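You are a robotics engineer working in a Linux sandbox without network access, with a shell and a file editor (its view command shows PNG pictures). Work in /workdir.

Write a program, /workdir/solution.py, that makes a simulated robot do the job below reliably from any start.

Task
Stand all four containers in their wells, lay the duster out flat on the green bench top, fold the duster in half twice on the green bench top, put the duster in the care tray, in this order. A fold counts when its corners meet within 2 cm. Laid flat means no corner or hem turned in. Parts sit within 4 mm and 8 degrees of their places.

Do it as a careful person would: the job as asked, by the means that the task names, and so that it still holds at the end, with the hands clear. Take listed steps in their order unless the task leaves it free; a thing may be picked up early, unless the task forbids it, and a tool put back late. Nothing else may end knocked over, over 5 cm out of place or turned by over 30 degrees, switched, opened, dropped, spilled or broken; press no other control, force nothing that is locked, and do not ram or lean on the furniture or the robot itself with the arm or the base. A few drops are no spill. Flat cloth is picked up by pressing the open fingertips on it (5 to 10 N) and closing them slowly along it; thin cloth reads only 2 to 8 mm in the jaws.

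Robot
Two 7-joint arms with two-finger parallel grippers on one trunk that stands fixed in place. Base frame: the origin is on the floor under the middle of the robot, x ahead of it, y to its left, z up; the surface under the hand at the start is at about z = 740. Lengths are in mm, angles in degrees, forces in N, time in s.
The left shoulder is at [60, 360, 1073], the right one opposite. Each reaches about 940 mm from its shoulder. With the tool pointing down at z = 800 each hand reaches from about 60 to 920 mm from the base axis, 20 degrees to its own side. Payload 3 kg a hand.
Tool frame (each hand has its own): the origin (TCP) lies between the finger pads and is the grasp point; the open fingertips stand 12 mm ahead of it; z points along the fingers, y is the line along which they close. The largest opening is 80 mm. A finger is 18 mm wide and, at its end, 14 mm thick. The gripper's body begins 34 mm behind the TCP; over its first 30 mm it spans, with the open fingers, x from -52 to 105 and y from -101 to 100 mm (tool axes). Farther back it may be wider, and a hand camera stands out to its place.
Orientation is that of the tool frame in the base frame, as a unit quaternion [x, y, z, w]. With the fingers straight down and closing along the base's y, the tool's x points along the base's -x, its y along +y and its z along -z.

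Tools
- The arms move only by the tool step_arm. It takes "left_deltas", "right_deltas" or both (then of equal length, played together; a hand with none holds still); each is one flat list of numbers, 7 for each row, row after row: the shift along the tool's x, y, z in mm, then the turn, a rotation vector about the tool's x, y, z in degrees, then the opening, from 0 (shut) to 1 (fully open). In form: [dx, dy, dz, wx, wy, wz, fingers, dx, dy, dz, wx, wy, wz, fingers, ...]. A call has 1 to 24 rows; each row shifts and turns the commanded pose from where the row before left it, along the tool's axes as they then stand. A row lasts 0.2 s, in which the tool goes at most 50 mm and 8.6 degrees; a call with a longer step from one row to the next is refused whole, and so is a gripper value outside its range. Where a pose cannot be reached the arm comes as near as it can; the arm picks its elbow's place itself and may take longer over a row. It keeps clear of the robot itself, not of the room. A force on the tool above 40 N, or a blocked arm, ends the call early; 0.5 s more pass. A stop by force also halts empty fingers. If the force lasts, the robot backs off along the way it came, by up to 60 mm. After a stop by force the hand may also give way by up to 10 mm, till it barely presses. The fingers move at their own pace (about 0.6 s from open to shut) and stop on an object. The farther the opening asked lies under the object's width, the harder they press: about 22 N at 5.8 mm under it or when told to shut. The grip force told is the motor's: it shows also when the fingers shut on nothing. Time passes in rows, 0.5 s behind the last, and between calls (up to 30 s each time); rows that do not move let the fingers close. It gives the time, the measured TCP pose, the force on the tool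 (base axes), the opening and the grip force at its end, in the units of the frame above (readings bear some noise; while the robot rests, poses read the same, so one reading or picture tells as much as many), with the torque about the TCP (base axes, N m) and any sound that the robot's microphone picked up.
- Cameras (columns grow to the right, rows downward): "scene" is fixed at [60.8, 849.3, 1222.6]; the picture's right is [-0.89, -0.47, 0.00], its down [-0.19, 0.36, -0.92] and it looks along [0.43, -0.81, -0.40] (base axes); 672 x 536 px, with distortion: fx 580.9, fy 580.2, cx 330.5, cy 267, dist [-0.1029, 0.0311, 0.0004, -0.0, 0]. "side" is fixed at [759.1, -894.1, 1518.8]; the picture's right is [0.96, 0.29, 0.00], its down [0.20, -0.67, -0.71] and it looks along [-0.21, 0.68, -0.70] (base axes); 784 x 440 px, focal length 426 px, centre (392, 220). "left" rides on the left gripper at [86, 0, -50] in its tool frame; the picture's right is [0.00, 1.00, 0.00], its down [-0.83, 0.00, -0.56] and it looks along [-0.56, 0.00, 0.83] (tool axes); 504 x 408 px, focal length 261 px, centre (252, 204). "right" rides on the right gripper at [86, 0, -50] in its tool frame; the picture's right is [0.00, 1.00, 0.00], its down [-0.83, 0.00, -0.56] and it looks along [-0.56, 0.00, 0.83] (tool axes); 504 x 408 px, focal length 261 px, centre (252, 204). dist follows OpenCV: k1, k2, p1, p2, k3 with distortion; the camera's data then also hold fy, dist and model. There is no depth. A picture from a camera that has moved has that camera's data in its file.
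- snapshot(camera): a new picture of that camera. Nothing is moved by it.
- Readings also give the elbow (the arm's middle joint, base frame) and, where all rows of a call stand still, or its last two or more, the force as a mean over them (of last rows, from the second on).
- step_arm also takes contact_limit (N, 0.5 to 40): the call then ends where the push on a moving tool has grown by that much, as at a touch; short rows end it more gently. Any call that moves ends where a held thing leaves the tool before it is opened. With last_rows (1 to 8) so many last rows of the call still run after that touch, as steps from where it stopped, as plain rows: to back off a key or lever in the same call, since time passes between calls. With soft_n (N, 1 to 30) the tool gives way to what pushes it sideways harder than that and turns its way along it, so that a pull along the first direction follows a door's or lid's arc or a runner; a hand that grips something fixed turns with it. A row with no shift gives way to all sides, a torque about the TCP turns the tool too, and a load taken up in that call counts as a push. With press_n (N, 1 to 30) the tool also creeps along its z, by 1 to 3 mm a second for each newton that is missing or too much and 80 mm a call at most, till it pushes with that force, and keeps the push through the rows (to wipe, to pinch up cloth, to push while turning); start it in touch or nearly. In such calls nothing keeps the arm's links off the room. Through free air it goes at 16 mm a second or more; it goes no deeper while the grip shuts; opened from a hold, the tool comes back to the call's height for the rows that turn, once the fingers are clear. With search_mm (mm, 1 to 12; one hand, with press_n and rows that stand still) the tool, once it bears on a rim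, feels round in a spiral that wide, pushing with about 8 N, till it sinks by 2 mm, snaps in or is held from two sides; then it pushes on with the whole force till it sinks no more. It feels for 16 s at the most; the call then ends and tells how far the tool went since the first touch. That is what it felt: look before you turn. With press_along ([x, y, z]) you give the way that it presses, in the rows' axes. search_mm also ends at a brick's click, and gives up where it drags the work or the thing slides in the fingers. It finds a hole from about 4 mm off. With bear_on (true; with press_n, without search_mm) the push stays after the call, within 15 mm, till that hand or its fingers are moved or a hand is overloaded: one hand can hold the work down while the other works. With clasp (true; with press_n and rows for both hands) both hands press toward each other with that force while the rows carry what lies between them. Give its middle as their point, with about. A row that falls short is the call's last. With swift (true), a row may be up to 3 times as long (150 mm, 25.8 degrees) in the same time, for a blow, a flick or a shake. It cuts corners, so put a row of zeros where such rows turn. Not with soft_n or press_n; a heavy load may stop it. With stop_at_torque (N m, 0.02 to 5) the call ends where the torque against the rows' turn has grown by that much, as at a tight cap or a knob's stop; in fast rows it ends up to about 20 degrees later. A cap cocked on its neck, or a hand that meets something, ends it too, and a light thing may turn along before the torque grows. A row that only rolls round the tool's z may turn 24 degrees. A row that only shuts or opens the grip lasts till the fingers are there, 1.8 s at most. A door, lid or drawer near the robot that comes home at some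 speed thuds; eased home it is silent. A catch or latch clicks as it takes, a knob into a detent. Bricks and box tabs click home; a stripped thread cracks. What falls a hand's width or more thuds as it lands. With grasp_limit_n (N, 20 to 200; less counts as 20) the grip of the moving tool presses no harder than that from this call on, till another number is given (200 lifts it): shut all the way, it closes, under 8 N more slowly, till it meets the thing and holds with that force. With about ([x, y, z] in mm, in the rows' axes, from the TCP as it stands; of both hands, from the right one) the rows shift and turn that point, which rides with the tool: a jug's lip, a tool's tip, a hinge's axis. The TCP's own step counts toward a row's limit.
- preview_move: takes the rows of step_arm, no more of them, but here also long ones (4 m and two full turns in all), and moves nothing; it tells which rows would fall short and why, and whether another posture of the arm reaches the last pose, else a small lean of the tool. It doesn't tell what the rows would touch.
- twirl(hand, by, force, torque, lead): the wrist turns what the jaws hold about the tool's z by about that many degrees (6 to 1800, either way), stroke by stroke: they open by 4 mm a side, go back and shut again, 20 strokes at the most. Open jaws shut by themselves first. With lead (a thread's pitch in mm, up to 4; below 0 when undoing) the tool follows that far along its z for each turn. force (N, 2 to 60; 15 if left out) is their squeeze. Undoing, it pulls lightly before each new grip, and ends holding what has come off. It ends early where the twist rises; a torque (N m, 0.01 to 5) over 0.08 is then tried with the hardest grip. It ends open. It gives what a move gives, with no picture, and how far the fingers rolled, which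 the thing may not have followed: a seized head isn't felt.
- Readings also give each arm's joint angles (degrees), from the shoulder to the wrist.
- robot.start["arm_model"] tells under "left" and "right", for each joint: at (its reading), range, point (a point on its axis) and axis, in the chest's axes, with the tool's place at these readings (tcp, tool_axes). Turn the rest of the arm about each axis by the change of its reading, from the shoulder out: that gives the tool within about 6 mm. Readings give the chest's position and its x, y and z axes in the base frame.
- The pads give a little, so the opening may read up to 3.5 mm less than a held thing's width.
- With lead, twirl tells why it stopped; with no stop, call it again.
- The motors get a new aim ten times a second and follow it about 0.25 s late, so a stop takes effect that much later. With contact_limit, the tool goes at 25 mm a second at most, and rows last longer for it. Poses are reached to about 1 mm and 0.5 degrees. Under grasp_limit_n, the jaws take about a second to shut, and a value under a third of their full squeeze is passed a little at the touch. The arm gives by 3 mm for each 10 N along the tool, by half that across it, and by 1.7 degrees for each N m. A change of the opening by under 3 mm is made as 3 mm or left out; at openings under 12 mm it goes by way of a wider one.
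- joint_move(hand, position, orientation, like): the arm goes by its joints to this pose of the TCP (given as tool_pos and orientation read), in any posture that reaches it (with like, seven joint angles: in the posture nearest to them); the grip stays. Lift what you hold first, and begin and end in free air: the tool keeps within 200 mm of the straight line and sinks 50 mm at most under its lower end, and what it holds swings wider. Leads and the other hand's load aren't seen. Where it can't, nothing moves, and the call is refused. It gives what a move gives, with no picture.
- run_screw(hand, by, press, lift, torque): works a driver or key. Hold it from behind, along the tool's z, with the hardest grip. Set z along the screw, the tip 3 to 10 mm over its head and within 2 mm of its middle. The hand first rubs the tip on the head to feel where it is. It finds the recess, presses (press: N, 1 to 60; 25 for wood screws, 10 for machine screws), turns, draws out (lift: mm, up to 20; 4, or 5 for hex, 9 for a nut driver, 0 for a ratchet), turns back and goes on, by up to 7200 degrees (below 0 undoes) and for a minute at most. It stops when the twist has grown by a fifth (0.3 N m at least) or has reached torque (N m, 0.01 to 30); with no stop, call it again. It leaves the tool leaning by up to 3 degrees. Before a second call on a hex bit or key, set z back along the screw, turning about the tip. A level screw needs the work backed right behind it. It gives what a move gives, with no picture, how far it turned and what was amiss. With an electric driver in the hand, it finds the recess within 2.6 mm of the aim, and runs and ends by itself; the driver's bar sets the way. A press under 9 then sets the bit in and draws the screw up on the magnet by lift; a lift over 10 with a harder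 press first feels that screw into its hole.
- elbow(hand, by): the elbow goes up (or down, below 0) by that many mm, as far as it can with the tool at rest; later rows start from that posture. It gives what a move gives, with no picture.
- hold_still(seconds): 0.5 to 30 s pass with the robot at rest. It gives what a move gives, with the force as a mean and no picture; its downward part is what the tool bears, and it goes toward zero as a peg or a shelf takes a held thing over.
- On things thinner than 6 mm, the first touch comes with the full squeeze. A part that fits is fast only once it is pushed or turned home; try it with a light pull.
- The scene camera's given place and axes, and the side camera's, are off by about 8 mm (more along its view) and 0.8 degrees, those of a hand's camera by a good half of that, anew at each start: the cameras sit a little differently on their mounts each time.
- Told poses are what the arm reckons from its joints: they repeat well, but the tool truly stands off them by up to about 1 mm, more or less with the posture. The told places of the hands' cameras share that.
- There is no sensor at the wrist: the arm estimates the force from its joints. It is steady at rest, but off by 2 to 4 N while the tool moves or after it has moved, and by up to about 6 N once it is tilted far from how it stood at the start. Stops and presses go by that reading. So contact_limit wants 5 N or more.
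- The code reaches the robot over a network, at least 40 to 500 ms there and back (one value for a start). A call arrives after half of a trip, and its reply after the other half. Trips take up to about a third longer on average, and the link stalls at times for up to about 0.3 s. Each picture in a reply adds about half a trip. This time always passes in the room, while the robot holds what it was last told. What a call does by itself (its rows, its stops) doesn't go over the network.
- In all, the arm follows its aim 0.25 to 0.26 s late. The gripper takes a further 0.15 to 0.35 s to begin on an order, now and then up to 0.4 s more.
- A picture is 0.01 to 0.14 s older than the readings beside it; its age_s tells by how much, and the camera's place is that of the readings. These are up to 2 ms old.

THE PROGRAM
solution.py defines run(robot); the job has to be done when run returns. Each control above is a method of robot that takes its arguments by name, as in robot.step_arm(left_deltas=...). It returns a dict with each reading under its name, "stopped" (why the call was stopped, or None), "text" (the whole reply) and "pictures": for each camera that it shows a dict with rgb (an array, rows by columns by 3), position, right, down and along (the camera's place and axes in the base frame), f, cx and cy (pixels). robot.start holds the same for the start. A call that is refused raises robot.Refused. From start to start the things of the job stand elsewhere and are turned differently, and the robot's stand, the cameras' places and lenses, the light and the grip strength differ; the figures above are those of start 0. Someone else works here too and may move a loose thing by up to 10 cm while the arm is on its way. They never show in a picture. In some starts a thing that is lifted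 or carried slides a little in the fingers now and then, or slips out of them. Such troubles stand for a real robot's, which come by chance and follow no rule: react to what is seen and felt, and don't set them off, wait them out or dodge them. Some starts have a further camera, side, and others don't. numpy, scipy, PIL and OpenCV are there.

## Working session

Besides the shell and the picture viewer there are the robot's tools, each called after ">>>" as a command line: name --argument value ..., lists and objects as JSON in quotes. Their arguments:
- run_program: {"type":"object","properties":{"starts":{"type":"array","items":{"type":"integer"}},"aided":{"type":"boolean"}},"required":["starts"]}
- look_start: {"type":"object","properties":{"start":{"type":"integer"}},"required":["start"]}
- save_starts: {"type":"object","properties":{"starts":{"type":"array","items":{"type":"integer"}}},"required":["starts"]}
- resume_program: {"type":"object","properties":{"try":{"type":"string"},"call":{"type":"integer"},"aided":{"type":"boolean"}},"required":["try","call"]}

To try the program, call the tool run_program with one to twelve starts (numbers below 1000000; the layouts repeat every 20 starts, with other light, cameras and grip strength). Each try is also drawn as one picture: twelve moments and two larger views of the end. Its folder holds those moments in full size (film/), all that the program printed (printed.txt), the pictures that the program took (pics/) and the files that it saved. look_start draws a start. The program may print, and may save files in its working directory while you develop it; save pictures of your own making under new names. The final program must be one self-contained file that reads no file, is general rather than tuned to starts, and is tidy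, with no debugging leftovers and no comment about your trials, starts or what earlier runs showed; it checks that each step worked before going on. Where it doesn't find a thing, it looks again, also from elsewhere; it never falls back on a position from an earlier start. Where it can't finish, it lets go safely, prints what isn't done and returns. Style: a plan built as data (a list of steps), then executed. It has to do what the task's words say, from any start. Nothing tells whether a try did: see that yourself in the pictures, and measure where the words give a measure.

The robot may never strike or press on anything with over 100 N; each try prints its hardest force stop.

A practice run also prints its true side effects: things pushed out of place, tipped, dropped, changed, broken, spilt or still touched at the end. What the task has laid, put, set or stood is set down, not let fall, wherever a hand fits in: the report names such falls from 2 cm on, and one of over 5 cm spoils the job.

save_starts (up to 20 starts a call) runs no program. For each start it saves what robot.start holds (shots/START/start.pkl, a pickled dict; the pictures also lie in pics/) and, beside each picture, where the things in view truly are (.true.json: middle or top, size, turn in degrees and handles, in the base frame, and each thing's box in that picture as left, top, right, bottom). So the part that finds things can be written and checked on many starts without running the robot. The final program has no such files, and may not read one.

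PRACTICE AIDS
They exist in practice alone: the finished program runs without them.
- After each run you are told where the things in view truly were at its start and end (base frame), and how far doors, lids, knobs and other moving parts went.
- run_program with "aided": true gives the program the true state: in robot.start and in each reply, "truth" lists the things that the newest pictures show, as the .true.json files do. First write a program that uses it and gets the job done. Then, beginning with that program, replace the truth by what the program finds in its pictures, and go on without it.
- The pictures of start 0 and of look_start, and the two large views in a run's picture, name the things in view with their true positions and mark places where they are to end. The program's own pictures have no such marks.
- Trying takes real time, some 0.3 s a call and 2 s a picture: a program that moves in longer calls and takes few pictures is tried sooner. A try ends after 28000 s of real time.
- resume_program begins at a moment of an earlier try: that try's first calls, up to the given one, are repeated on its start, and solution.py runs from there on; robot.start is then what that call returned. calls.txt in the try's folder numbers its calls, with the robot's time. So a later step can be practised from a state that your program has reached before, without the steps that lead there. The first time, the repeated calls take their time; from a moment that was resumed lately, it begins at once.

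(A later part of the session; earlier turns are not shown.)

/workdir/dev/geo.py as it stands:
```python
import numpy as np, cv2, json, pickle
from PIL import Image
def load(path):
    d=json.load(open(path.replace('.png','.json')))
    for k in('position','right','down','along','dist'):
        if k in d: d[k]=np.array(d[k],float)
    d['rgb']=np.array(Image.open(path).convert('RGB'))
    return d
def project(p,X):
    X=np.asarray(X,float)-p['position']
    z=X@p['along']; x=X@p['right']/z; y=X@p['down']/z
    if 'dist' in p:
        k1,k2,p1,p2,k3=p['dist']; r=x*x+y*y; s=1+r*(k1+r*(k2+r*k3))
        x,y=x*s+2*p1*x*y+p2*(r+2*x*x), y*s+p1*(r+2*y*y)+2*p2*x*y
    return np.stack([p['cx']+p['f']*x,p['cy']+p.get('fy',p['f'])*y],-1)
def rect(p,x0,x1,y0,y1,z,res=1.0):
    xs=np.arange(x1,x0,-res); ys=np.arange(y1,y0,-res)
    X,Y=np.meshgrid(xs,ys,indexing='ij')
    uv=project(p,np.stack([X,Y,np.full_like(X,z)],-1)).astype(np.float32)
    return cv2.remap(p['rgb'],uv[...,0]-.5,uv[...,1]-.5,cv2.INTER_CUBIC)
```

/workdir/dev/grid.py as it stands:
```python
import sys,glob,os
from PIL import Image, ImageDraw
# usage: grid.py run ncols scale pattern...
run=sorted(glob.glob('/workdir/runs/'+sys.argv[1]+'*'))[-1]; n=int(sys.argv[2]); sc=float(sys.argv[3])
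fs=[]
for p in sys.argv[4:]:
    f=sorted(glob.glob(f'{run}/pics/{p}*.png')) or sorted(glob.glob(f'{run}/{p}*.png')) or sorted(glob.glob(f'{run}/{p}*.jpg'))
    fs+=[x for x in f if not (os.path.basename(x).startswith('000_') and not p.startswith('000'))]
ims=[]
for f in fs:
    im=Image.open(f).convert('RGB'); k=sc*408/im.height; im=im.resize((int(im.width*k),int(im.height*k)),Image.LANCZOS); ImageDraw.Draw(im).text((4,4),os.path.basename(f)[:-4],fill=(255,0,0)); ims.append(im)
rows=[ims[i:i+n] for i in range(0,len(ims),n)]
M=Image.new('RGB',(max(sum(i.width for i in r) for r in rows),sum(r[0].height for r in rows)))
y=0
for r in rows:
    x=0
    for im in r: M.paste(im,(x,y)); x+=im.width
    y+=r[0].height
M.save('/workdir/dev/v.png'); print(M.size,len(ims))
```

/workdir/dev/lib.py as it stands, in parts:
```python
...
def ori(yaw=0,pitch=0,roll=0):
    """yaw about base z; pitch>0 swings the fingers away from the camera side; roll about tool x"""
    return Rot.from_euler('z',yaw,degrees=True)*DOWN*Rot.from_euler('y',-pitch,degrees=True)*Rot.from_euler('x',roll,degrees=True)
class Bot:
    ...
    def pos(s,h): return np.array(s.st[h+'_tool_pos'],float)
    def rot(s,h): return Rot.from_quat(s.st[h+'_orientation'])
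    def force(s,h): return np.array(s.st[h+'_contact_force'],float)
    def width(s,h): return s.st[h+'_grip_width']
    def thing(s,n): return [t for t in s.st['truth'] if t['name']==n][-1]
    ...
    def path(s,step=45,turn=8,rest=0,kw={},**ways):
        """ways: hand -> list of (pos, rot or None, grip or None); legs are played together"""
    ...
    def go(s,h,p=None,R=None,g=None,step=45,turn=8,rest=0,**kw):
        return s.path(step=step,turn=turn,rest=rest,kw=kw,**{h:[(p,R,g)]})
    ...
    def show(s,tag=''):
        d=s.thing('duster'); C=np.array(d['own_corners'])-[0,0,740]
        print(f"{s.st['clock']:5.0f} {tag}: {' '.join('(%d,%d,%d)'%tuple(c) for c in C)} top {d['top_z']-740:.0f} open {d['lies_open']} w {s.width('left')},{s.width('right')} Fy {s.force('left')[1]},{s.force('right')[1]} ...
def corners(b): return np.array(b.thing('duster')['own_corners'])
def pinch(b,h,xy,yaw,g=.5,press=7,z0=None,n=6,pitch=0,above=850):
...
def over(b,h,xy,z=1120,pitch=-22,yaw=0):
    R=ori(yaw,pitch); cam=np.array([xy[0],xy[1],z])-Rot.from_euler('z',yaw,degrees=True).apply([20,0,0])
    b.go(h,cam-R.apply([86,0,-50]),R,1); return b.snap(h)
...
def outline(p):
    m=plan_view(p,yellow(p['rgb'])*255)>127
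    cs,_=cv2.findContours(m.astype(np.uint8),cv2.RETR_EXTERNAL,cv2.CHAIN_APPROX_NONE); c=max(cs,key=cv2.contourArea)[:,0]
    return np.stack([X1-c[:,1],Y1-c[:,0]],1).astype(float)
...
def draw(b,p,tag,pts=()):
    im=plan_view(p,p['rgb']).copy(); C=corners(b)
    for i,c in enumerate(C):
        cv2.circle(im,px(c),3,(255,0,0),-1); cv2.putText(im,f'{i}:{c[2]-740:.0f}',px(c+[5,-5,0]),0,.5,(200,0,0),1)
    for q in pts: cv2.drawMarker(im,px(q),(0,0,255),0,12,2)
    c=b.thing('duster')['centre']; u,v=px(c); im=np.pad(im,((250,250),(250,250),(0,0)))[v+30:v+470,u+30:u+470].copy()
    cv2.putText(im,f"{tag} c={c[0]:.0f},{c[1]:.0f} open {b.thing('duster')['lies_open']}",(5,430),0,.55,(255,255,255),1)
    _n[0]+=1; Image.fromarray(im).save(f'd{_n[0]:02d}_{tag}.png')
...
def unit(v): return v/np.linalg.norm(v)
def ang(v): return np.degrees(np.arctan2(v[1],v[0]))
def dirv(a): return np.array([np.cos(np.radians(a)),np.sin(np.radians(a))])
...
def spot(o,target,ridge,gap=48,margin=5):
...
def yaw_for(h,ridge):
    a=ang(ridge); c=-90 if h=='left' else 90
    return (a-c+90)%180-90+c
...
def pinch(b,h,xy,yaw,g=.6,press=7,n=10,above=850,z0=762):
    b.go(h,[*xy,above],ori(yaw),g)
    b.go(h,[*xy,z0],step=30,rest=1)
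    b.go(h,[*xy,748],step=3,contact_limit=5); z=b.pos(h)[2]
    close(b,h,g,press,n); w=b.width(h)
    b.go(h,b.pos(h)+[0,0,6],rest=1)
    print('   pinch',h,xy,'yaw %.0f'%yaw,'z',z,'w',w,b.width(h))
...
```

>>> resume_program --try "006_start0" --call 132 --aided true

```text
start 0: the program ran to its end; ended at 288 s after 7 calls; force stops 0; side effects: ca cloth is still touched; picture: runs/009_start0/film.png
truly, at the start (base frame, mm): light oil bottle middle [456.0, 219.0, 790.0], turned 82.0 degrees; metal polish pot middle [644.0, 215.0, 766.0], turned 172.0 degrees; grease tub middle [714.0, 143.0, 770.0], turned -115.0 degrees; wax stick middle [619.0, 290.0, 771.0], turned -155.0 degrees; duster middle [683.0, -21.0, 762.0], its own corners [[680.0, -34.0, 741.0], [673.0, 83.0, 741.0], [684.0, 33.0, 828.0], [671.0, -164.0, 743.0]], 22% lying open; green bench top top [660.0, -35.0, 740.0], turned 90.0 degrees; care tray top [554.0, -350.0, 748.0], turned 90.0 degrees; care tray middle [585.0, -350.0, 754.0], turned -90.0 degrees; light switch rocker middle [934.0, 250.0, 1193.0], turned to 7.0 degrees (shut -7.0, open 7.0)
truly, at the end (base frame, mm): light oil bottle middle [700.0, -264.0, 798.0], turned 176.0 degrees; metal polish pot middle [701.0, -326.0, 774.0], turned -99.0 degrees; grease tub middle [701.0, -389.0, 778.0], turned -25.0 degrees; wax stick middle [701.0, -440.0, 779.0], turned -68.0 degrees; duster middle [514.0, -59.0, 752.0], its own corners [[453.0, 47.0, 760.0], [522.0, 132.0, 746.0], [599.0, -4.0, 743.0], [528.0, -151.0, 792.0]], 55% lying open; green bench top top [660.0, -35.0, 740.0], turned 90.0 degrees; care tray top [554.0, -350.0, 748.0], turned 90.0 degrees; care tray middle [585.0, -350.0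, 754.0], turned -90.0 degrees
truly, parts that move: light switch rocker turns from -7 (shut) to 7 (open) degrees: 7 at the start, 7 to 7 on the way, 7 at the end
   pinch left [568.  39.] yaw -105 z 754.0 w 0.0 0.0
  286 Q: (458,60,27) (521,133,5) (596,6,8) (530,-152,13) top 39 open 0.53 w 0.0,2.2 Fy 0.3,-0.6 rt 48
L 213.08050121960952
   stopped: stopped in row 3 (left hand): the held thing left the tool; the commanded pose is now the measured one
  288 up: (453,47,20) (522,132,6) (599,-4,3) (527,-151,52) top 81 open 0.55 w 0.0,2.2 Fy -0.3,0.1 rt 52
```

```bash
cd /workdir; R=$(ls -d runs/*|tail -1); echo $R; tail -1 $R/calls.txt; python3 dev/grid.py 009 4 1 d0 '*scene' 
```

```text
runs/009_start0
139 287.9 s step_armTraceback (most recent call last):
  File "/workdir/dev/grid.py", line 13, in <module>
    M=Image.new('RGB',(max(sum(i.width for i in r) for r in rows),sum(r[0].height for r in rows)))
                       ~~~^^^^^^^^^^^^^^^^^^^^^^^^^^^^^^^^^^^^^^^
ValueError: max() iterable argument is empty
```

View /workdir/dev/v.png

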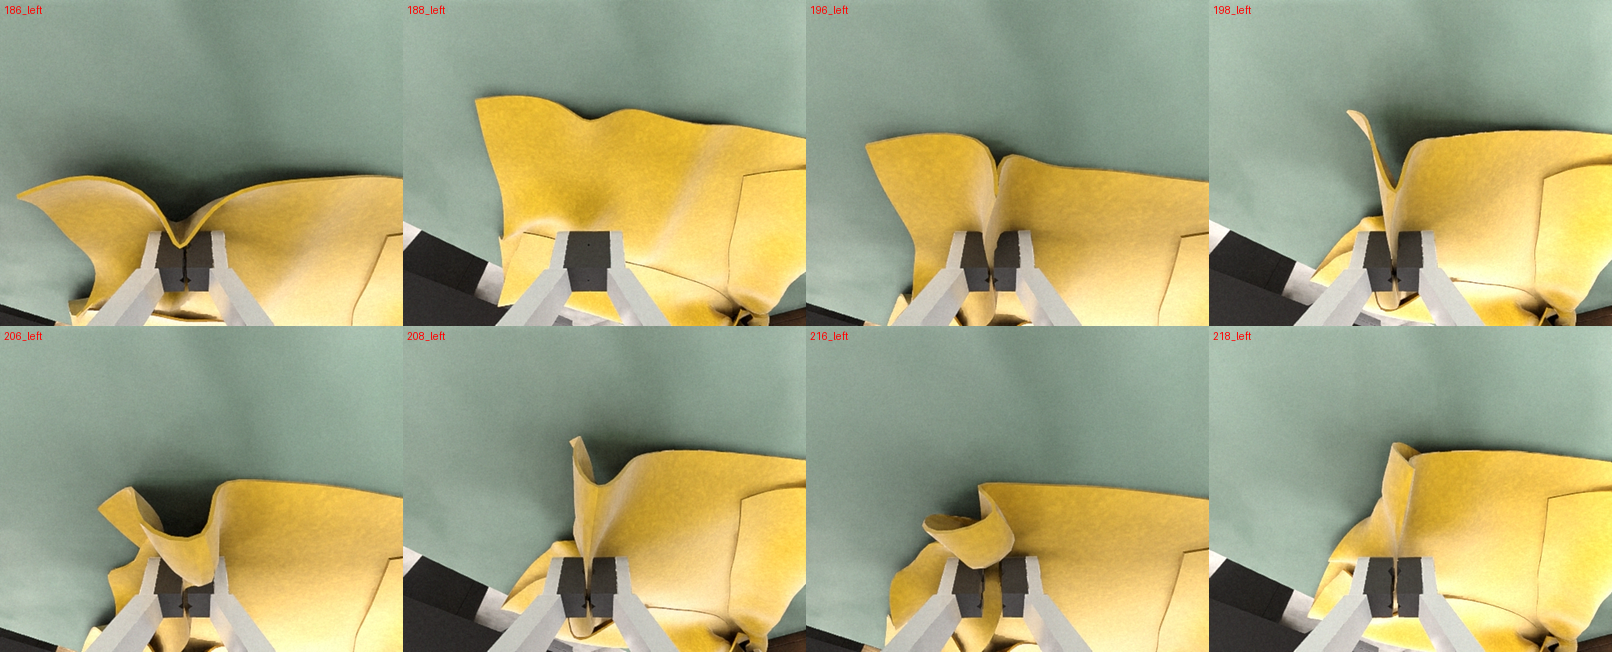

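```bash
cd /workdir; sed -i 's/^ims=\[\]/ims=[]; Image.new("RGB",(8,8)).save("\/workdir\/dev\/v.png")/' dev/grid.py; cat > solution.py <<'E'
import sys; sys.path.insert(0,'/workdir/dev')
from lib import *
def run(robot):
    b=Bot(robot); print('wall',time.strftime('%H:%M:%S'))
    b.go('left',[450,480,1050],ori(0),1)
    C=corners(b); c=np.array(b.thing('duster')['centre'])
    r=unit((c-C[3])[:2]); q=C[3][:2]+r*45
    pinch(b,'right',q,yaw_for('right',r),g=.7,above=900); b.show('p')
    b.go('right',[*(q+[0,40]),1000]); b.go('right',[550,-100,1170],rest=3); b.show('up')
    print('wall',time.strftime('%H:%M:%S'))
E
```

```text
(no output)
```

>>> run_program --starts '[3,7,17,15]' --aided true

```text
start 3: the program ran to its end; ended at 25 s after 8 calls; force stops 0; side effects: ca cloth is still touched; picture: runs/010_start3/film.png
truly, at the start (base frame, mm): light oil bottle middle [431.0, 213.0, 790.0], turned 125.0 degrees; metal polish pot middle [565.0, 245.0, 766.0], turned 54.0 degrees; grease tub middle [511.0, 173.0, 770.0], turned 51.0 degrees; wax stick middle [492.0, 292.0, 771.0], turned 92.0 degrees; duster middle [537.0, -42.0, 763.0], its own corners [[534.0, -47.0, 741.0], [532.0, 65.0, 741.0], [566.0, -43.0, 794.0], [541.0, -186.0, 741.0]], 20% lying open; green bench top top [610.0, -35.0, 740.0], turned 90.0 degrees; care tray top [504.0, -350.0, 748.0], turned 90.0 degrees; light switch rocker middle [884.0, 250.0, 1193.0], turned to 7.0 degrees (shut -7.0, open 7.0); care tray middle [535.0, -350.0, 754.0], turned -90.0 degrees
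truly, at the end (base frame, mm): light oil bottle middle [431.0, 213.0, 790.0], turned 125.0 degrees; metal polish pot middle [565.0, 245.0, 766.0], turned 54.0 degrees; grease tub middle [511.0, 173.0, 770.0], turned 51.0 degrees; wax stick middle [492.0, 292.0, 771.0], turned 92.0 degrees; duster middle [550.0, -111.0, 979.0], its own corners [[563.0, -123.0, 878.0], [525.0, -89.0, 785.0], [586.0, -134.0, 917.0], [599.0, -108.0, 1142.0]], 15% lying open; green bench top top [610.0, -35.0, 740.0], turned 90.0 degrees; care tray top [504.0, -350.0, 748.0], turned 90.0 degrees
truly, parts that move: light switch rocker turns from -7 (shut) to 7 (open) degrees: 7 at the start, 7 to 7 on the way, 7 at the end
wall 12:23:24
   pinch right [ 539.8 -141. ] yaw 92 z 755.5 w 3.1 1.6
   21 p: (532,-47,1) (534,70,1) (483,-82,19) (512,-178,1) top 67 open 0.21 w 80.0,1.6 Fy 0.3,1.2 rt 42
   25 up: (552,-125,139) (512,-61,47) (593,-139,178) (600,-113,403) top 431 open 0.16 w 80.0,1.6 Fy -0.1,0.9 rt 72
wall 12:24:36

start 7: the program ran to its end; ended at 24 s after 8 calls; force stops 0; side effects: ca cloth is still touched; picture: runs/010_start7/film.png
truly, at the start (base frame, mm): light oil bottle middle [576.0, 304.0, 790.0], turned 157.0 degrees; metal polish pot middle [477.0, 134.0, 766.0], turned -112.0 degrees; grease tub middle [718.0, 325.0, 770.0], turned 40.0 degrees; wax stick middle [462.0, 318.0, 771.0], turned 144.0 degrees; duster middle [722.0, 7.0, 760.0], its own corners [[716.0, -11.0, 741.0], [654.0, 100.0, 761.0], [659.0, -18.0, 784.0], [776.0, -125.0, 741.0]], 25% lying open; green bench top top [660.0, -35.0, 740.0], turned 90.0 degrees; care tray top [554.0, -350.0, 748.0], turned 90.0 degrees; light switch rocker middle [933.0, 250.0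, 1193.0], turned to 7.0 degrees (shut -7.0, open 7.0); care tray middle [585.0, -350.0, 754.0], turned -90.0 degrees
truly, at the end (base frame, mm): light oil bottle middle [576.0, 304.0, 790.0], turned 157.0 degrees; metal polish pot middle [477.0, 134.0, 766.0], turned -112.0 degrees; grease tub middle [718.0, 325.0, 770.0], turned 40.0 degrees; wax stick middle [462.0, 318.0, 771.0], turned 144.0 degrees; duster middle [535.0, -85.0, 1011.0], its own corners [[491.0, -94.0, 951.0], [536.0, -36.0, 820.0], [534.0, -87.0, 920.0], [555.0, -130.0, 1142.0]], 13% lying open; green bench top top [660.0, -35.0, 740.0], turned 90.0 degrees; care tray top [554.0, -350.0, 748.0], turned 90.0 degrees
truly, parts that move: light switch rocker turns from -7 (shut) to 7 (open) degrees: 7 at the start, 7 to 7 on the way, 7 at the end
wall 12:23:25
   pinch right [759.  -83.4] yaw 112 z 755.3 w 6.4 5.1
   20 p: (709,-16,1) (666,103,23) (657,-40,21) (759,-115,6) top 68 open 0.21 w 80.0,5.1 Fy 0.0,1.2 rt 79
   24 up: (493,-93,210) (537,-30,79) (561,-102,180) (555,-130,402) top 444 open 0.14 w 80.0,4.8 Fy 0.4,1.2 rt 100
wall 12:25:05

start 17: the program ran to its end; ended at 24 s after 8 calls; force stops 0; side effects: ca cloth is still touched; picture: runs/010_start17/film.png
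truly, at the start (base frame, mm): light oil bottle middle [515.0, 233.0, 790.0], turned 124.0 degrees; metal polish pot middle [588.0, 290.0, 766.0], turned 101.0 degrees; grease tub middle [404.0, 296.0, 770.0], turned -20.0 degrees; wax stick middle [469.0, 162.0, 771.0], turned -133.0 degrees; duster middle [512.0, -14.0, 760.0], its own corners [[510.0, -19.0, 741.0], [503.0, 103.0, 755.0], [469.0, 46.0, 804.0], [472.0, -126.0, 741.0]], 24% lying open; green bench top top [560.0, -35.0, 740.0], turned 90.0 degrees; care tray top [454.0, -350.0, 748.0], turned 90.0 degrees; care tray middle [485.0, -350.0, 754.0], turned -90.0 degrees; light switch rocker middle [834.0, 250.0, 1193.0], turned to 7.0 degrees (shut -7.0, open 7.0)
truly, at the end (base frame, mm): light oil bottle middle [515.0, 233.0, 790.0], turned 124.0 degrees; metal polish pot middle [588.0, 290.0, 766.0], turned 101.0 degrees; grease tub middle [404.0, 296.0, 770.0], turned -20.0 degrees; wax stick middle [469.0, 162.0, 771.0], turned -133.0 degrees; duster middle [543.0, -106.0, 1016.0], its own corners [[518.0, -141.0, 918.0], [503.0, -43.0, 832.0], [510.0, -157.0, 971.0], [525.0, -145.0, 1174.0]], 15% lying open; green bench top top [560.0, -35.0, 740.0], turned 90.0 degrees; care tray top [454.0, -350.0, 748.0], turned 90.0 degrees; door lever middle [872.0, 611.0, 1021.0], turned to -0.0 degrees (shut 0.0, open 40.0)
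truly, parts that move: light switch rocker turns from -7 (shut) to 7 (open) degrees: 7 at the start, 7 to 7 on the way, 7 at the end; door lever turns from 0 (shut) to 40 (open) degrees: -0 at the start, -0 to -0 on the way, -0 at the end
wall 12:23:23
   pinch right [487.1 -83.6] yaw 70 z 756.5 w 2.7 2.3
   20 p: (510,-12,6) (512,104,17) (447,41,51) (464,-130,21) top 67 open 0.22 w 80.0,2.3 Fy -0.3,-1.4 rt 56
   24 up: (518,-140,178) (500,-45,92) (511,-161,232) (525,-145,434) top 445 open 0.16 w 80.0,2.3 Fy -0.2,-1.5 rt 72
wall 12:24:35

start 15: the program ran to its end; ended at 21 s after 8 calls; force stops 0; side effects: none; picture: runs/010_start15/film.png
truly, at the start (base frame, mm): light oil bottle middle [528.0, 144.0, 790.0], turned 178.0 degrees; metal polish pot middle [598.0, 282.0, 766.0], turned 82.0 degrees; grease tub middle [357.0, 235.0, 770.0], turned 40.0 degrees; wax stick middle [567.0, 208.0, 771.0], turned 13.0 degrees; duster middle [566.0, -62.0, 760.0], its own corners [[561.0, -51.0, 741.0], [587.0, 54.0, 761.0], [498.0, -9.0, 801.0], [509.0, -170.0, 741.0]], 26% lying open; green bench top top [560.0, -35.0, 740.0], turned 90.0 degrees; care tray top [454.0, -350.0, 748.0], turned 90.0 degrees; care tray middle [485.0, -350.0, 754.0], turned -90.0 degrees
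truly, at the end (base frame, mm): light oil bottle middle [528.0, 144.0, 790.0], turned 178.0 degrees; metal polish pot middle [598.0, 282.0, 766.0], turned 82.0 degrees; grease tub middle [357.0, 235.0, 770.0], turned 40.0 degrees; wax stick middle [567.0, 208.0, 771.0], turned 13.0 degrees; duster middle [557.0, -62.0, 759.0], its own corners [[559.0, -49.0, 742.0], [587.0, 54.0, 760.0], [484.0, -10.0, 798.0], [503.0, -180.0, 741.0]], 26% lying open; green bench top top [560.0, -35.0, 740.0], turned 90.0 degrees; care tray top [454.0, -350.0, 748.0], turned 90.0 degrees; door lever middle [872.0, 611.0, 1021.0], turned to -0.0 degrees (shut 0.0, open 40.0)
truly, parts that move: door lever turns from 0 (shut) to 40 (open) degrees: -0 at the start, -0 to -0 on the way, -0 at the end
wall 12:23:23
   pinch right [ 530.  -130.2] yaw 62 z 755.0 w 0.0 0.0
   17 p: (559,-49,2) (587,54,20) (484,-10,58) (504,-179,1) top 66 open 0.26 w 79.9,0.0 Fy -1.1,-0.3 rt 49
   21 up: (559,-49,2) (587,54,20) (484,-10,58) (503,-180,1) top 66 open 0.26 w 79.9,0.0 Fy 1.0,0.4 rt 55
wall 12:24:18
```

```bash
cd /workdir; cat runs/01[0-3]*/printed.txt
```

```text
wall 12:23:23
   pinch right [ 530.  -130.2] yaw 62 z 755.0 w 0.0 0.0
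   17 p: (559,-49,2) (587,54,20) (484,-10,58) (504,-179,1) top 66 open 0.26 w 79.9,0.0 Fy -1.1,-0.3 rt 49
   21 up: (559,-49,2) (587,54,20) (484,-10,58) (503,-180,1) top 66 open 0.26 w 79.9,0.0 Fy 1.0,0.4 rt 55
wall 12:24:18
wall 12:23:23
   pinch right [487.1 -83.6] yaw 70 z 756.5 w 2.7 2.3
   20 p: (510,-12,6) (512,104,17) (447,41,51) (464,-130,21) top 67 open 0.22 w 80.0,2.3 Fy -0.3,-1.4 rt 56
   24 up: (518,-140,178) (500,-45,92) (511,-161,232) (525,-145,434) top 445 open 0.16 w 80.0,2.3 Fy -0.2,-1.5 rt 72
wall 12:24:35
wall 12:23:24
   pinch right [ 539.8 -141. ] yaw 92 z 755.5 w 3.1 1.6
   21 p: (532,-47,1) (534,70,1) (483,-82,19) (512,-178,1) top 67 open 0.21 w 80.0,1.6 Fy 0.3,1.2 rt 42
   25 up: (552,-125,139) (512,-61,47) (593,-139,178) (600,-113,403) top 431 open 0.16 w 80.0,1.6 Fy -0.1,0.9 rt 72
wall 12:24:36
wall 12:23:25
   pinch right [759.  -83.4] yaw 112 z 755.3 w 6.4 5.1
   20 p: (709,-16,1) (666,103,23) (657,-40,21) (759,-115,6) top 68 open 0.21 w 80.0,5.1 Fy 0.0,1.2 rt 79
   24 up: (493,-93,210) (537,-30,79) (561,-102,180) (555,-130,402) top 444 open 0.14 w 80.0,4.8 Fy 0.4,1.2 rt 100
wall 12:25:05
```

```bash
cd /workdir; cat > dev/proto.py <<'E'
from lib import *
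import os,json
SIDE={'left':1,'right':-1}; OTHER={'left':'right','right':'left'}
class P(Bot):
    def setup(s):
        t=s.thing('care tray')['centre']; s.xf=t[0]-185; s.yt=t[1]+120; s.yl=s.yt+660; s.yc=max(0,s.yt+270)
        s.no=int(os.getcwd().split('start')[-1])
    def log(s,**k): open('log.jsonl','a').write(json.dumps(k,default=lambda a:np.round(a,1).tolist())+'\n')
    def clear(s):
        for k,n in enumerate(['light oil bottle','wax stick','grease tub','metal polish pot']):
            hz=69 if k==0 else 42
            for _ in range(2):
                c=np.array(s.thing(n)['centre']); d=s.thing(n)['size'][0]
                if c[2]<755: break
                R=ori(-90,0,0)
                s.go('left',[c[0],c[1],890],R,(d+24)/80); s.go('left',[c[0],c[1],740+hz],step=35,rest=1); s.go('left',g=0)
                q=[s.xf+30+k*55,s.yl-26]
                r=s.path(left=[([c[0],c[1],890],),([*q,890],),([*q,742+hz],)],step=35,rest=1)
                s.go('left',g=(d+20)/80); s.go('left',s.pos('left')+[0,0,110])
                if not r['stopped']: break
    def park(s,h): return ([430,SIDE[h]*470,1050],ori(-SIDE[h]*60),1)
    def look(s,h,xy,tag,pts=None):
        sh=np.array([60,SIDE[h]*360]); d=np.array(xy)-sh; xy=sh+d*min(1,690/np.linalg.norm(d))
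        p=over(s,h,xy,1130); o=outline(p); s.pic=p; s.show(tag)
        if pts is None: draw(s,p,tag)
        return o
    def pinches(s,jobs,tag,gap=None,press=None):
        gap=gap or s.gap; press=press or s.press; g=gap/80
        s.path(**{h:[([*xy,870],ori(yaw_for(h,r)),g)] for h,(xy,r) in jobs.items()})
        s.path(step=30,rest=1,**{h:[([*xy,775],),([*xy,760],)] for h,(xy,r) in jobs.items()})
        err={h:s.pos(h)[:2]-jobs[h][0] for h in jobs}
        rows=[0,0,0,0,0,0,g]*8
        s.take(s.r.step_arm(**{h+'_deltas':rows for h in jobs},press_n=press))
        pre={h:(s.pos(h)[2],s.force(h)[2],s.rot(h).inv().apply(s.st[h+'_ft_torque'])[0]) for h in jobs}
        rows=[]
        for i in range(1,s.n+1): rows+=[0,0,0,0,0,0,g*(1-i/s.n)]
        rows+=[0]*7*2
        s.take(s.r.step_arm(**{h+'_deltas':rows for h in jobs},press_n=press))
        for h in jobs: s.grip[h]=0
        w={h:s.width(h) for h in jobs}
        s.path(step=8,rest=1,**{h:[(s.pos(h)+[0,0,24],)] for h in jobs})
        for h in jobs:
            s.log(tag=tag,h=h,gap=gap,press=press,n=s.n,pre=pre[h],w0=w[h],w=s.width(h),err=err[h])
            print('   pinch',tag,h,jobs[h][0],'err',err[h],'z,F,T',np.round(pre[h],2),'w',w[h],s.width(h))
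        return all(s.width(h)>.6 for h in jobs)
    def release(s,*H,g=.6,up=110):
        s.path(rest=1,**{h:[(None,None,g)] for h in H}); s.path(step=25,**{h:[(s.pos(h)+[0,0,up],)] for h in H})
    def kite(s,h):
        k=SIDE[h]; x=s.xf+110; y=k*360-k*min(np.sqrt(735**2-(x-60)**2),360+(230 if k<0 else -s.yt-60))
        R=ori(-k*90); p=s.pos(h)
        s.path(**{h:[([p[0],p[1],900],),([x,y,1165],R)]},step=35,rest=2); s.show('hang')
        s.path(**{h:[([x+5,y+k*30,1130],),([x+50,y+k*380,800],),([x+60,y+k*450,785],)]},step=25)
        return s.width(h)>.6
    def lay(s,L,away,depth=290):
        near=s.xf+np.interp(s.xf,[400,500],[70,30]); z=740+depth+25
        def pose(h,x,zz):
            tilt=np.clip((x-690)/4,0,28)*np.clip((zz-790)/150,0,1)
            return ([x,s.yc+SIDE[h]*L/2,zz],Rot.from_euler('y',-tilt,degrees=True)*ori(-SIDE[h]*90))
        if away: xs=[near-50,near-25,near+depth-50,near+depth-5]
        else: xs=[near+depth+50,near+depth+25,near+55,near+10]
        zs=[z,z-25,785,760]
        mid=(s.pos('left')+s.pos('right'))/2; v=(s.pos('left')-s.pos('right'))[:2]; a0=ang(v)-90; L0=np.linalg.norm(v)
        ways={h:[] for h in SIDE}
        for h in SIDE:
            y0=ang(-s.rot(h).apply([1,0,0])); y0=(y0+SIDE[h]*90+180)%360-180
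            ways[h].append(([*s.pos(h)[:2],880],))
            for f in(.33,.66):
                c=mid[:2]*(1-f)+np.array([min(xs[0],680),s.yc])*f
                ways[h].append(([*(c+SIDE[h]*dirv(90+a0*(1-f))*(L0*(1-f)+L*f-10)/2),880+(z-880)*min(1,f*1.5)],ori(-SIDE[h]*90+y0*(1-f))))
            ways[h].append(pose(h,xs[0],zs[0]))
        r=s.path(step=30,rest=3,**ways); s.show('hang2'); print('   at',s.pos('left'),s.pos('right'))
        if min(s.width(h) for h in SIDE)<.6: return False
        s.path(step=22,**{h:[pose(h,x,zz) for x,zz in zip(xs[1:],zs[1:])] for h in SIDE}); s.show('laid'); print('   at',s.pos('left'),s.pos('right'))
        return True
    def drop(s):
        H=[h for h in SIDE if s.width(h)>.6 and s.grip[h]==0]
        if H:
            s.path(step=30,**{h:[([*s.pos(h)[:2],775],)] for h in H}); s.release(*H)
        s.path(**{h:[([*s.pos(h)[:2],max(900,s.pos(h)[2])],),s.park(h)] for h in SIDE})
    def centre(s): return np.array(s.thing('duster')['centre'][:2])
    def flat(s):
        C=corners(s); d=np.linalg.norm(C-np.roll(C,1,0),axis=1); print('   sides',d)
        return d.min()>285 and s.thing('duster')['lies_open']>.93
    def hem_jobs(s,o,a,b,gap,inset=(13,13)):
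        t=unit(b-a); n=np.array([-t[1],t[0]]); n=n if n@(o.mean(0)-a)>0 else -n
        pa=spot(o,a+t*inset[0]+n*(gap/2+8),t,gap); pb=spot(o,b-t*inset[1]+n*(gap/2+8),t,gap)
        if pa[1]<pb[1]: pa,pb=pb,pa
        t=unit(pa-pb); away=np.array([t[1],-t[0]])@n<0
        return {'left':(pa,t),'right':(pb,t)},away
    def spread(s):
        h='right'
        s.path(**{k:[s.park(k)] for k in SIDE})
        for rnd in range(4):
            h='right' if s.centre()[1]<40 else 'left'
            o=s.look(h,s.centre(),'heap'); c=o.mean(0); C=corners(s)
            tip=o[np.argmax(np.linalg.norm(o-c,axis=1)-.2*SIDE[OTHER[h]]*o[:,1])]; r=unit(c-tip)
            if not s.pinches({h:(spot(o,tip+r*20,r,s.gap),r)},'heap'): s.drop(); continue
            for k in range(3):
                if not s.kite(h): break
                g=OTHER[h]; A=s.pos(h)[:2]
                o=s.look(g,A-[40,SIDE[h]*310],'kite'); tip=o[np.argmax(np.linalg.norm(o-A,axis=1))]; ln=np.linalg.norm(tip-A); print('   kite length',ln)
                r=unit(A-tip)
                if ln>345: break
                if not s.pinches({g:(spot(o,tip+r*20,r,s.gap),r)},'tip'): break
                s.release(h); s.path(**{h:[s.park(h)]}); h=g
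            if s.width(h)<.6 or ln<=345: s.drop(); continue
            ok=False
            for k in range(2):
                d=np.linalg.norm(o-tip,axis=1); cand=o[abs(d-135)<2]; Q=cand[np.argmax(cand[:,0]*(1,-1)[k])]; r=unit(Q-A); Q=spot(o,Q,r,s.gap)
                ok=s.pinches({g:(Q,r)},'Q')
                if ok: break
                s.release(g); o=s.look(g,A-[40,SIDE[h]*310],'kite')
            if not ok or not s.lay(np.linalg.norm(Q-A),True,265): s.drop(); continue
            A=s.pos(h)[:2]; s.drop(); o=s.look(g,s.centre(),'S3')
            D=o[np.argmin(o[:,0])]; cand=o[(abs(np.linalg.norm(o-D,axis=1)-255)<3)]
            if not len(cand): s.drop(); continue
            E=cand[np.argmin(np.linalg.norm(cand-A,axis=1))]
            jobs,away=s.hem_jobs(o,D,E,s.gap,(13,0))
            for k in range(3):
                s.path(**{g:[s.park(g)]})
                if not s.pinches(jobs,'hem%d'%k) or not s.lay(np.linalg.norm(jobs['left'][0]-jobs['right'][0])-3,away,270): s.drop(); break
                s.drop(); o=s.look(g,s.centre(),'S4_%d'%k)
                if s.flat(): return True
                sg=-1 if away else 1
                jobs,away=s.hem_jobs(o,o[np.argmax(o@[sg,1])],o[np.argmax(o@[sg,-1])],s.gap)
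            s.drop()
        return False
E
cat > solution.py <<'E'
import sys; sys.path.insert(0,'/workdir/dev')
from proto import *
def run(robot):
    b=P(robot); b.setup()
    k=b.no%20; b.gap=[52,64,76][k%3]; b.press=[6,10][k%2]; b.n=[12,12,5,5][k%4]
    print('gap',b.gap,'press',b.press,'n',b.n)
    b.clear(); b.show('cleared')
    import threading
    t0=time.time(); orig=b.take
    class Late(Exception): pass
    def take(r):
        if time.time()-t0>1100: raise Late()
        return orig(r)
    b.take=take
    try: print('flat',b.spread())
    except Late: print('late')
E
```

```text
(no output)
```

>>> run_program --starts '[0,1,2,3,4,5,6,7,8,9,10,11]' --aided true

```text
start 0: the program ran to its end; ended at 169 s after 69 calls; force stops 10, the hardest at 46 N; side effects: none; picture: runs/011_start0/film.png
truly, at the start (base frame, mm): light oil bottle middle [456.0, 219.0, 790.0], turned 82.0 degrees; metal polish pot middle [644.0, 215.0, 766.0], turned 172.0 degrees; grease tub middle [714.0, 143.0, 770.0], turned -115.0 degrees; wax stick middle [619.0, 290.0, 771.0], turned -155.0 degrees; duster middle [683.0, -21.0, 762.0], its own corners [[680.0, -34.0, 741.0], [673.0, 83.0, 741.0], [684.0, 33.0, 828.0], [671.0, -164.0, 743.0]], 22% lying open; green bench top top [660.0, -35.0, 740.0], turned 90.0 degrees; care tray top [554.0, -350.0, 748.0], turned 90.0 degrees; care tray middle [585.0, -350.0, 754.0], turned -90.0 degrees; light switch rocker middle [934.0, 250.0, 1193.0], turned to 7.0 degrees (shut -7.0, open 7.0)
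truly, at the end (base frame, mm): light oil bottle middle [424.0, 405.0, 790.0], turned 82.0 degrees; metal polish pot middle [584.0, 404.0, 766.0], turned 177.0 degrees; grease tub middle [540.0, 404.0, 770.0], turned -112.0 degrees; wax stick middle [484.0, 403.0, 771.0], turned -156.0 degrees; duster middle [683.0, -21.0, 762.0], its own corners [[680.0, -34.0, 741.0], [673.0, 83.0, 741.0], [684.0, 33.0, 828.0], [671.0, -164.0, 743.0]], 22% lying open; green bench top top [660.0, -35.0, 740.0], turned 90.0 degrees; care tray top [554.0, -350.0, 748.0], turned 90.0 degrees; care tray middle [585.0, -350.0, 754.0], turned -90.0 degrees
truly, parts that move: light switch rocker turns from -7 (shut) to 7 (open) degrees: 7 at the start, 7 to 7 on the way, 7 at the end; door lever turns from 0 (shut) to 40 (open) degrees: -0 at the start, -0 to -0 on the way, -0 at the end
 limit at 40 N (the readings are from after the stop); the commanded pose is now the measured one
   stopped: stopped in row 9 (left hand): the force on the tool passed its limit at 40 N (the readings are from after the stop); the commanded pose is now the measured one
   stopped: stopped in row 4 (left hand): the held thing left the tool; the commanded pose is now the measured one
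   stopped: stopped in row 15 (left hand): the force on the tool passed its limit at 40 N (the readings are from after the stop); the commanded pose is now the measured one
   74 cleared: (680,-34,1) (673,83,1) (684,33,88) (671,-164,3) top 88 open 0.22 w 65.8,80.1 Fy -0.4,0.1 rt 85
   80 heap: (680,-34,1) (673,83,1) (684,33,88) (671,-164,3) top 88 open 0.22 w 79.8,80.1 Fy 1.5,-1.5 rt 91
   stopped: stopped in row 6 (right hand): the force on the tool passed its limit at 40 N (the readings are from after the stop); the commanded pose is now the measured one
   stopped: stopped in row 1 (right hand): the force on the tool passed its limit at 40 N (the readings are from after the stop); the commanded pose is now the measured one
   pinch heap right [ 709.6 -378.1] err [0.6 0.1] z,F,T [779.9   5.9   0. ] w 48.2 0.0
  101 heap: (680,-34,1) (673,83,1) (684,33,88) (671,-164,3) top 88 open 0.22 w 79.8,80.1 Fy -0.2,-1.7 rt 118
   stopped: stopped in row 6 (right hand): the force on the tool passed its limit at 40 N (the readings are from after the stop); the commanded pose is now the measured one
   pinch heap right [ 709.1 -377.7] err [-0.1  0.5] z,F,T [780.2   6.5  -0.1] w 0.0 0.0
  125 heap: (680,-34,1) (673,83,1) (684,33,88) (671,-164,3) top 88 open 0.22 w 79.8,80.1 Fy 1.4,-1.5 rt 146
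   stopped: stopped in row 6 (right hand): the force on the tool passed its limit at 40 N (the readings are from after the stop); the commanded pose is now the measured one
   stopped: stopped in row 11 (right hand): the force on the tool passed its limit at 40 N (the readings are from after the stop); the commanded pose is now the measured one
   pinch heap right [ 709.6 -379.1] err [0.6 0.6] z,F,T [780.4   6.8   0.1] w 5.6 0.0
  149 heap: (680,-34,1) (673,83,1) (684,33,88) (671,-164,3) top 88 open 0.22 w 79.8,80.1 Fy -0.2,-1.4 rt 175
   stopped: stopped in row 6 (right hand): the force on the tool passed its limit at 46 N (the readings are from after the stop); the commanded pose is now the measured one
   pinch heap right [ 710.2 -375.6] err [ 3.1 -0.8] z,F,T [779.8   6.5  -0.3] w 0.0 0.0
flat False

start 1: the program ran to its end; ended at 506 s after 177 calls; force stops 0; side effects: ca grease on the floor; picture: runs/011_start1/film.png
truly, at the start (base frame, mm): light oil bottle middle [851.0, -31.0, 790.0], turned 176.0 degrees; metal polish pot middle [637.0, 99.0, 766.0], turned 54.0 degrees; grease tub middle [544.0, 158.0, 770.0], turned -142.0 degrees; wax stick middle [774.0, 178.0, 771.0], turned 126.0 degrees; duster middle [619.0, -190.0, 760.0], its own corners [[599.0, -209.0, 741.0], [644.0, -82.0, 760.0], [607.0, -130.0, 815.0], [544.0, -329.0, 741.0]], 28% lying open; green bench top top [710.0, -185.0, 740.0], turned 90.0 degrees; care tray top [604.0, -500.0, 748.0], turned 90.0 degrees; care tray middle [635.0, -500.0, 754.0], turned -90.0 degrees
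truly, at the end (base frame, mm): light oil bottle middle [851.0, -31.0, 790.0], turned 176.0 degrees; metal polish pot middle [661.0, 288.0, 766.0], turned 33.0 degrees; grease tub middle [294.0, 112.0, 15.0], turned -90.0 degrees; wax stick middle [534.0, 254.0, 771.0], turned 126.0 degrees; duster middle [590.0, 9.0, 748.0], its own corners [[502.0, -109.0, 741.0], [492.0, 132.0, 741.0], [678.0, -47.0, 742.0], [742.0, -62.0, 741.0]], 55% lying open; green bench top top [710.0, -185.0, 740.0], turned 90.0 degrees; care tray top [604.0, -500.0, 748.0], turned 90.0 degrees; light switch rocker middle [983.0, 100.0, 1193.0], turned to 7.0 degrees (shut -7.0, open 7.0); care tray middle [635.0, -500.0, 754.0], turned -90.0 degrees
truly, parts that move: light switch rocker turns from -7 (shut) to 7 (open) degrees: 7 at the start, 7 to 7 on the way, 7 at the end; door lever turns from 0 (shut) to 40 (open) degrees: -0 at the start, -0 to -0 on the way, -0 at the end
2] w 13.4 12.6
  282 hang: (556,200,164) (557,236,80) (566,187,211) (556,155,403) top 436 open 0.16 w 80.0,12.8 Fy 0.5,-1.2 rt 644
  292 kite: (639,-30,1) (560,55,1) (576,-128,8) (612,-297,27) top 62 open 0.47 w 80.0,4.3 Fy 1.0,0.4 rt 673
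   kite length 331.4878579978459
   pinch tip left [574.8  18.4] err [0.3 0.3] z,F,T [754.2   9.1   0.1] w 0.0 0.0
  320 heap: (640,-31,1) (558,59,1) (573,-125,8) (601,-312,1) top 41 open 0.5 w 79.5,80.0 Fy -0.2,-0.3 rt 756
   pinch heap right [ 625.2 -258.2] err [-0.2  0.7] z,F,T [754.2   9.3  -0.2] w 7.2 5.1
  344 hang: (551,240,223) (543,233,119) (589,170,219) (570,140,393) top 445 open 0.15 w 79.5,4.8 Fy -0.3,0.4 rt 799
  354 kite: (582,-66,1) (530,23,1) (626,-112,1) (627,-311,11) top 62 open 0.41 w 79.5,4.8 Fy -1.0,-0.6 rt 827
   kite length 303.7268509697488
   pinch tip left [556.7 -16.2] err [-0.2 -0.6] z,F,T [754.1  10.6   0.2] w 2.6 2.6
  386 hang: (596,-154,167) (556,-138,398) (585,-160,168) (472,-188,57) top 424 open 0.19 w 2.6,80.0 Fy 0.0,0.9 rt 904
  395 kite: (591,87,10) (618,309,20) (586,38,1) (595,-87,11) top 49 open 0.49 w 2.6,80.0 Fy -1.7,0.2 rt 928
   kite length 359.94439848398804
   pinch Q right [655.  28.] err [-0.3  0.9] z,F,T [828.1   1.4   0.1] w 53.0 0.0
  413 kite: (591,87,10) (618,310,20) (586,38,1) (595,-87,11) top 49 open 0.49 w 2.6,80.0 Fy -0.8,1.6 rt 970
   pinch Q right [516.  20.] err [-0.7  1.5] z,F,T [754.2  11.5  -0.2] w 2.2 2.2
  431 hang2: (448,37,49) (447,175,261) (444,-94,132) (472,-159,168) top 295 open 0.18 w 2.6,2.4 Fy 0.3,2.2 rt 1012
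   at [ 451.2  136.3 1028.3] [ 448.7 -135.7 1029.8]
  436 laid: (568,59,1) (749,175,1) (616,-93,23) (668,-168,1) top 32 open 0.51 w 2.6,2.4 Fy -0.2,0.7 rt 1027
   at [759.8 135.  760. ] [ 759.6 -136.   758.8]
  447 S3: (573,60,1) (760,171,2) (619,-91,22) (673,-175,1) top 29 open 0.53 w 80.0,80.0 Fy 1.0,0.8 rt 1040
   pinch hem0 left [770.2  99.9] err [-0.7  0.3] z,F,T [755.    8.4   0.3] w 6.1 3.4
   pinch hem0 right [578.6  30.9] err [0.2 0.2] z,F,T [753.5   9.5  -0.2] w 5.8 3.4
  483 hang2: (825,-102,285) (827,119,244) (836,-69,147) (822,-77,50) top 310 open 0.12 w 3.4,3.4 Fy -1.3,2.8 rt 1108
   at [ 820.2  100.4 1035.4] [ 818.7 -101.  1035.5]
  488 laid: (511,-102,7) (500,130,6) (680,-48,2) (745,-62,1) top 42 open 0.5 w 3.4,3.4 Fy -1.5,0.7 rt 1134
   at [512.2  98.  765. ] [ 510.5 -101.8  759.3]
  499 S4_0: (502,-109,1) (492,132,1) (678,-47,2) (742,-62,1) top 42 open 0.55 w 79.7,80.0 Fy 0.0,-0.6 rt 1148
   sides [244.6 241.2 258.1  65.7]
late

start 2: the program ran to its end; ended at 372 s after 142 calls; force stops 7, the hardest at 53 N; side effects: none; picture: runs/011_start2/film.png
truly, at the start (base frame, mm): light oil bottle middle [724.0, 92.0, 790.0], turned 89.0 degrees; metal polish pot middle [738.0, 249.0, 766.0], turned 177.0 degrees; grease tub middle [628.0, 368.0, 770.0], turned -148.0 degrees; wax stick middle [849.0, 319.0, 771.0], turned 95.0 degrees; duster middle [623.0, -22.0, 762.0], its own corners [[635.0, -32.0, 741.0], [619.0, 79.0, 759.0], [557.0, -14.0, 764.0], [560.0, -130.0, 741.0]], 25% lying open; green bench top top [710.0, -85.0, 740.0], turned 90.0 degrees; care tray top [604.0, -400.0, 748.0], turned 90.0 degrees; care tray middle [635.0, -400.0, 754.0], turned -90.0 degrees; light switch rocker middle [983.0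, 200.0, 1193.0], turned to 7.0 degrees (shut -7.0, open 7.0)
truly, at the end (base frame, mm): light oil bottle middle [457.0, 355.0, 790.0], turned 94.0 degrees; metal polish pot middle [645.0, 355.0, 766.0], turned 178.0 degrees; grease tub middle [574.0, 355.0, 770.0], turned -149.0 degrees; wax stick middle [535.0, 354.0, 771.0], turned 92.0 degrees; duster middle [606.0, 42.0, 746.0], its own corners [[742.0, 135.0, 741.0], [520.0, 91.0, 741.0], [481.0, -103.0, 743.0], [764.0, -85.0, 749.0]], 71% lying open; green bench top top [710.0, -85.0, 740.0], turned 90.0 degrees; care tray top [604.0, -400.0, 748.0], turned 90.0 degrees; light switch rocker middle [983.0, 200.0, 1193.0], turned to 7.0 degrees (shut -7.0, open 7.0)
truly, parts that move: light switch rocker turns from -7 (shut) to 7 (open) degrees: 7 at the start, 7 to 7 on the way, 7 at the end; door lever turns from 0 (shut) to 40 (open) degrees: -0 at the start, -0 to -0 on the way, -0 at the end
3,281) (830,-131,264) (831,-103,34) top 312 open 0.18 w 3.6,2.6 Fy 0.0,2.7 rt 470
   at [ 818.9  118.  1035.3] [ 819.6 -120.1 1035.7]
  234 laid: (671,64,1) (480,145,29) (525,-130,1) (763,-81,2) top 53 open 0.59 w 3.6,2.6 Fy 0.0,2.1 rt 483
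   at [509.8 117.3 760.6] [ 510.6 -119.5  759.2]
  246 S4_0: (671,63,1) (460,161,4) (517,-132,1) (762,-80,2) top 54 open 0.64 w 79.6,79.9 Fy -2.1,2.6 rt 500
   sides [169.5 232.7 298.5 250.5]
   pinch hem1 left [643.9 109.5] err [-0.1 -0.1] z,F,T [755.1   4.9   0.3] w 6.6 4.8
   pinch hem1 right [710.3 -83.9] err [0.4 0.7] z,F,T [753.7   6.1   0. ] w 2.7 2.7
  272 hang2: (455,51,299) (468,125,66) (444,-91,47) (458,-111,265) top 321 open 0.14 w 4.8,2.7 Fy 0.6,-0.1 rt 566
   at [ 451.2   98.5 1035.6] [ 450.8 -100.4 1036.3]
  277 laid: (768,55,23) (627,112,1) (531,-83,1) (770,-93,1) top 46 open 0.56 w 4.8,2.7 Fy -0.3,0.6 rt 583
   at [764.6 100.8 759.2] [764.5 -99.4 759.6]
  291 S4_1: (770,67,12) (626,113,1) (532,-85,1) (794,-93,1) top 42 open 0.63 w 79.9,80.1 Fy -1.2,-2.0 rt 603
   sides [162.2 151.6 219.2 262.1]
   pinch hem2 left [611.3 125.8] err [-0.2  0.8] z,F,T [754.5   5.6   0.1] w 6.1 4.6
   pinch hem2 right [577.5 -81.6] err [0.3 0.2] z,F,T [753.9   5.5  -0. ] w 5.8 2.4
  321 hang2: (818,114,49) (832,80,279) (824,-105,263) (823,-71,29) top 303 open 0.12 w 4.1,2.4 Fy 0.6,1.7 rt 666
   at [ 819.7  102.5 1035. ] [ 819.1 -103.5 1035.1]
  326 laid: (740,134,1) (517,85,1) (492,-104,1) (766,-84,9) top 32 open 0.67 w 4.1,2.4 Fy 2.2,1.7 rt 679
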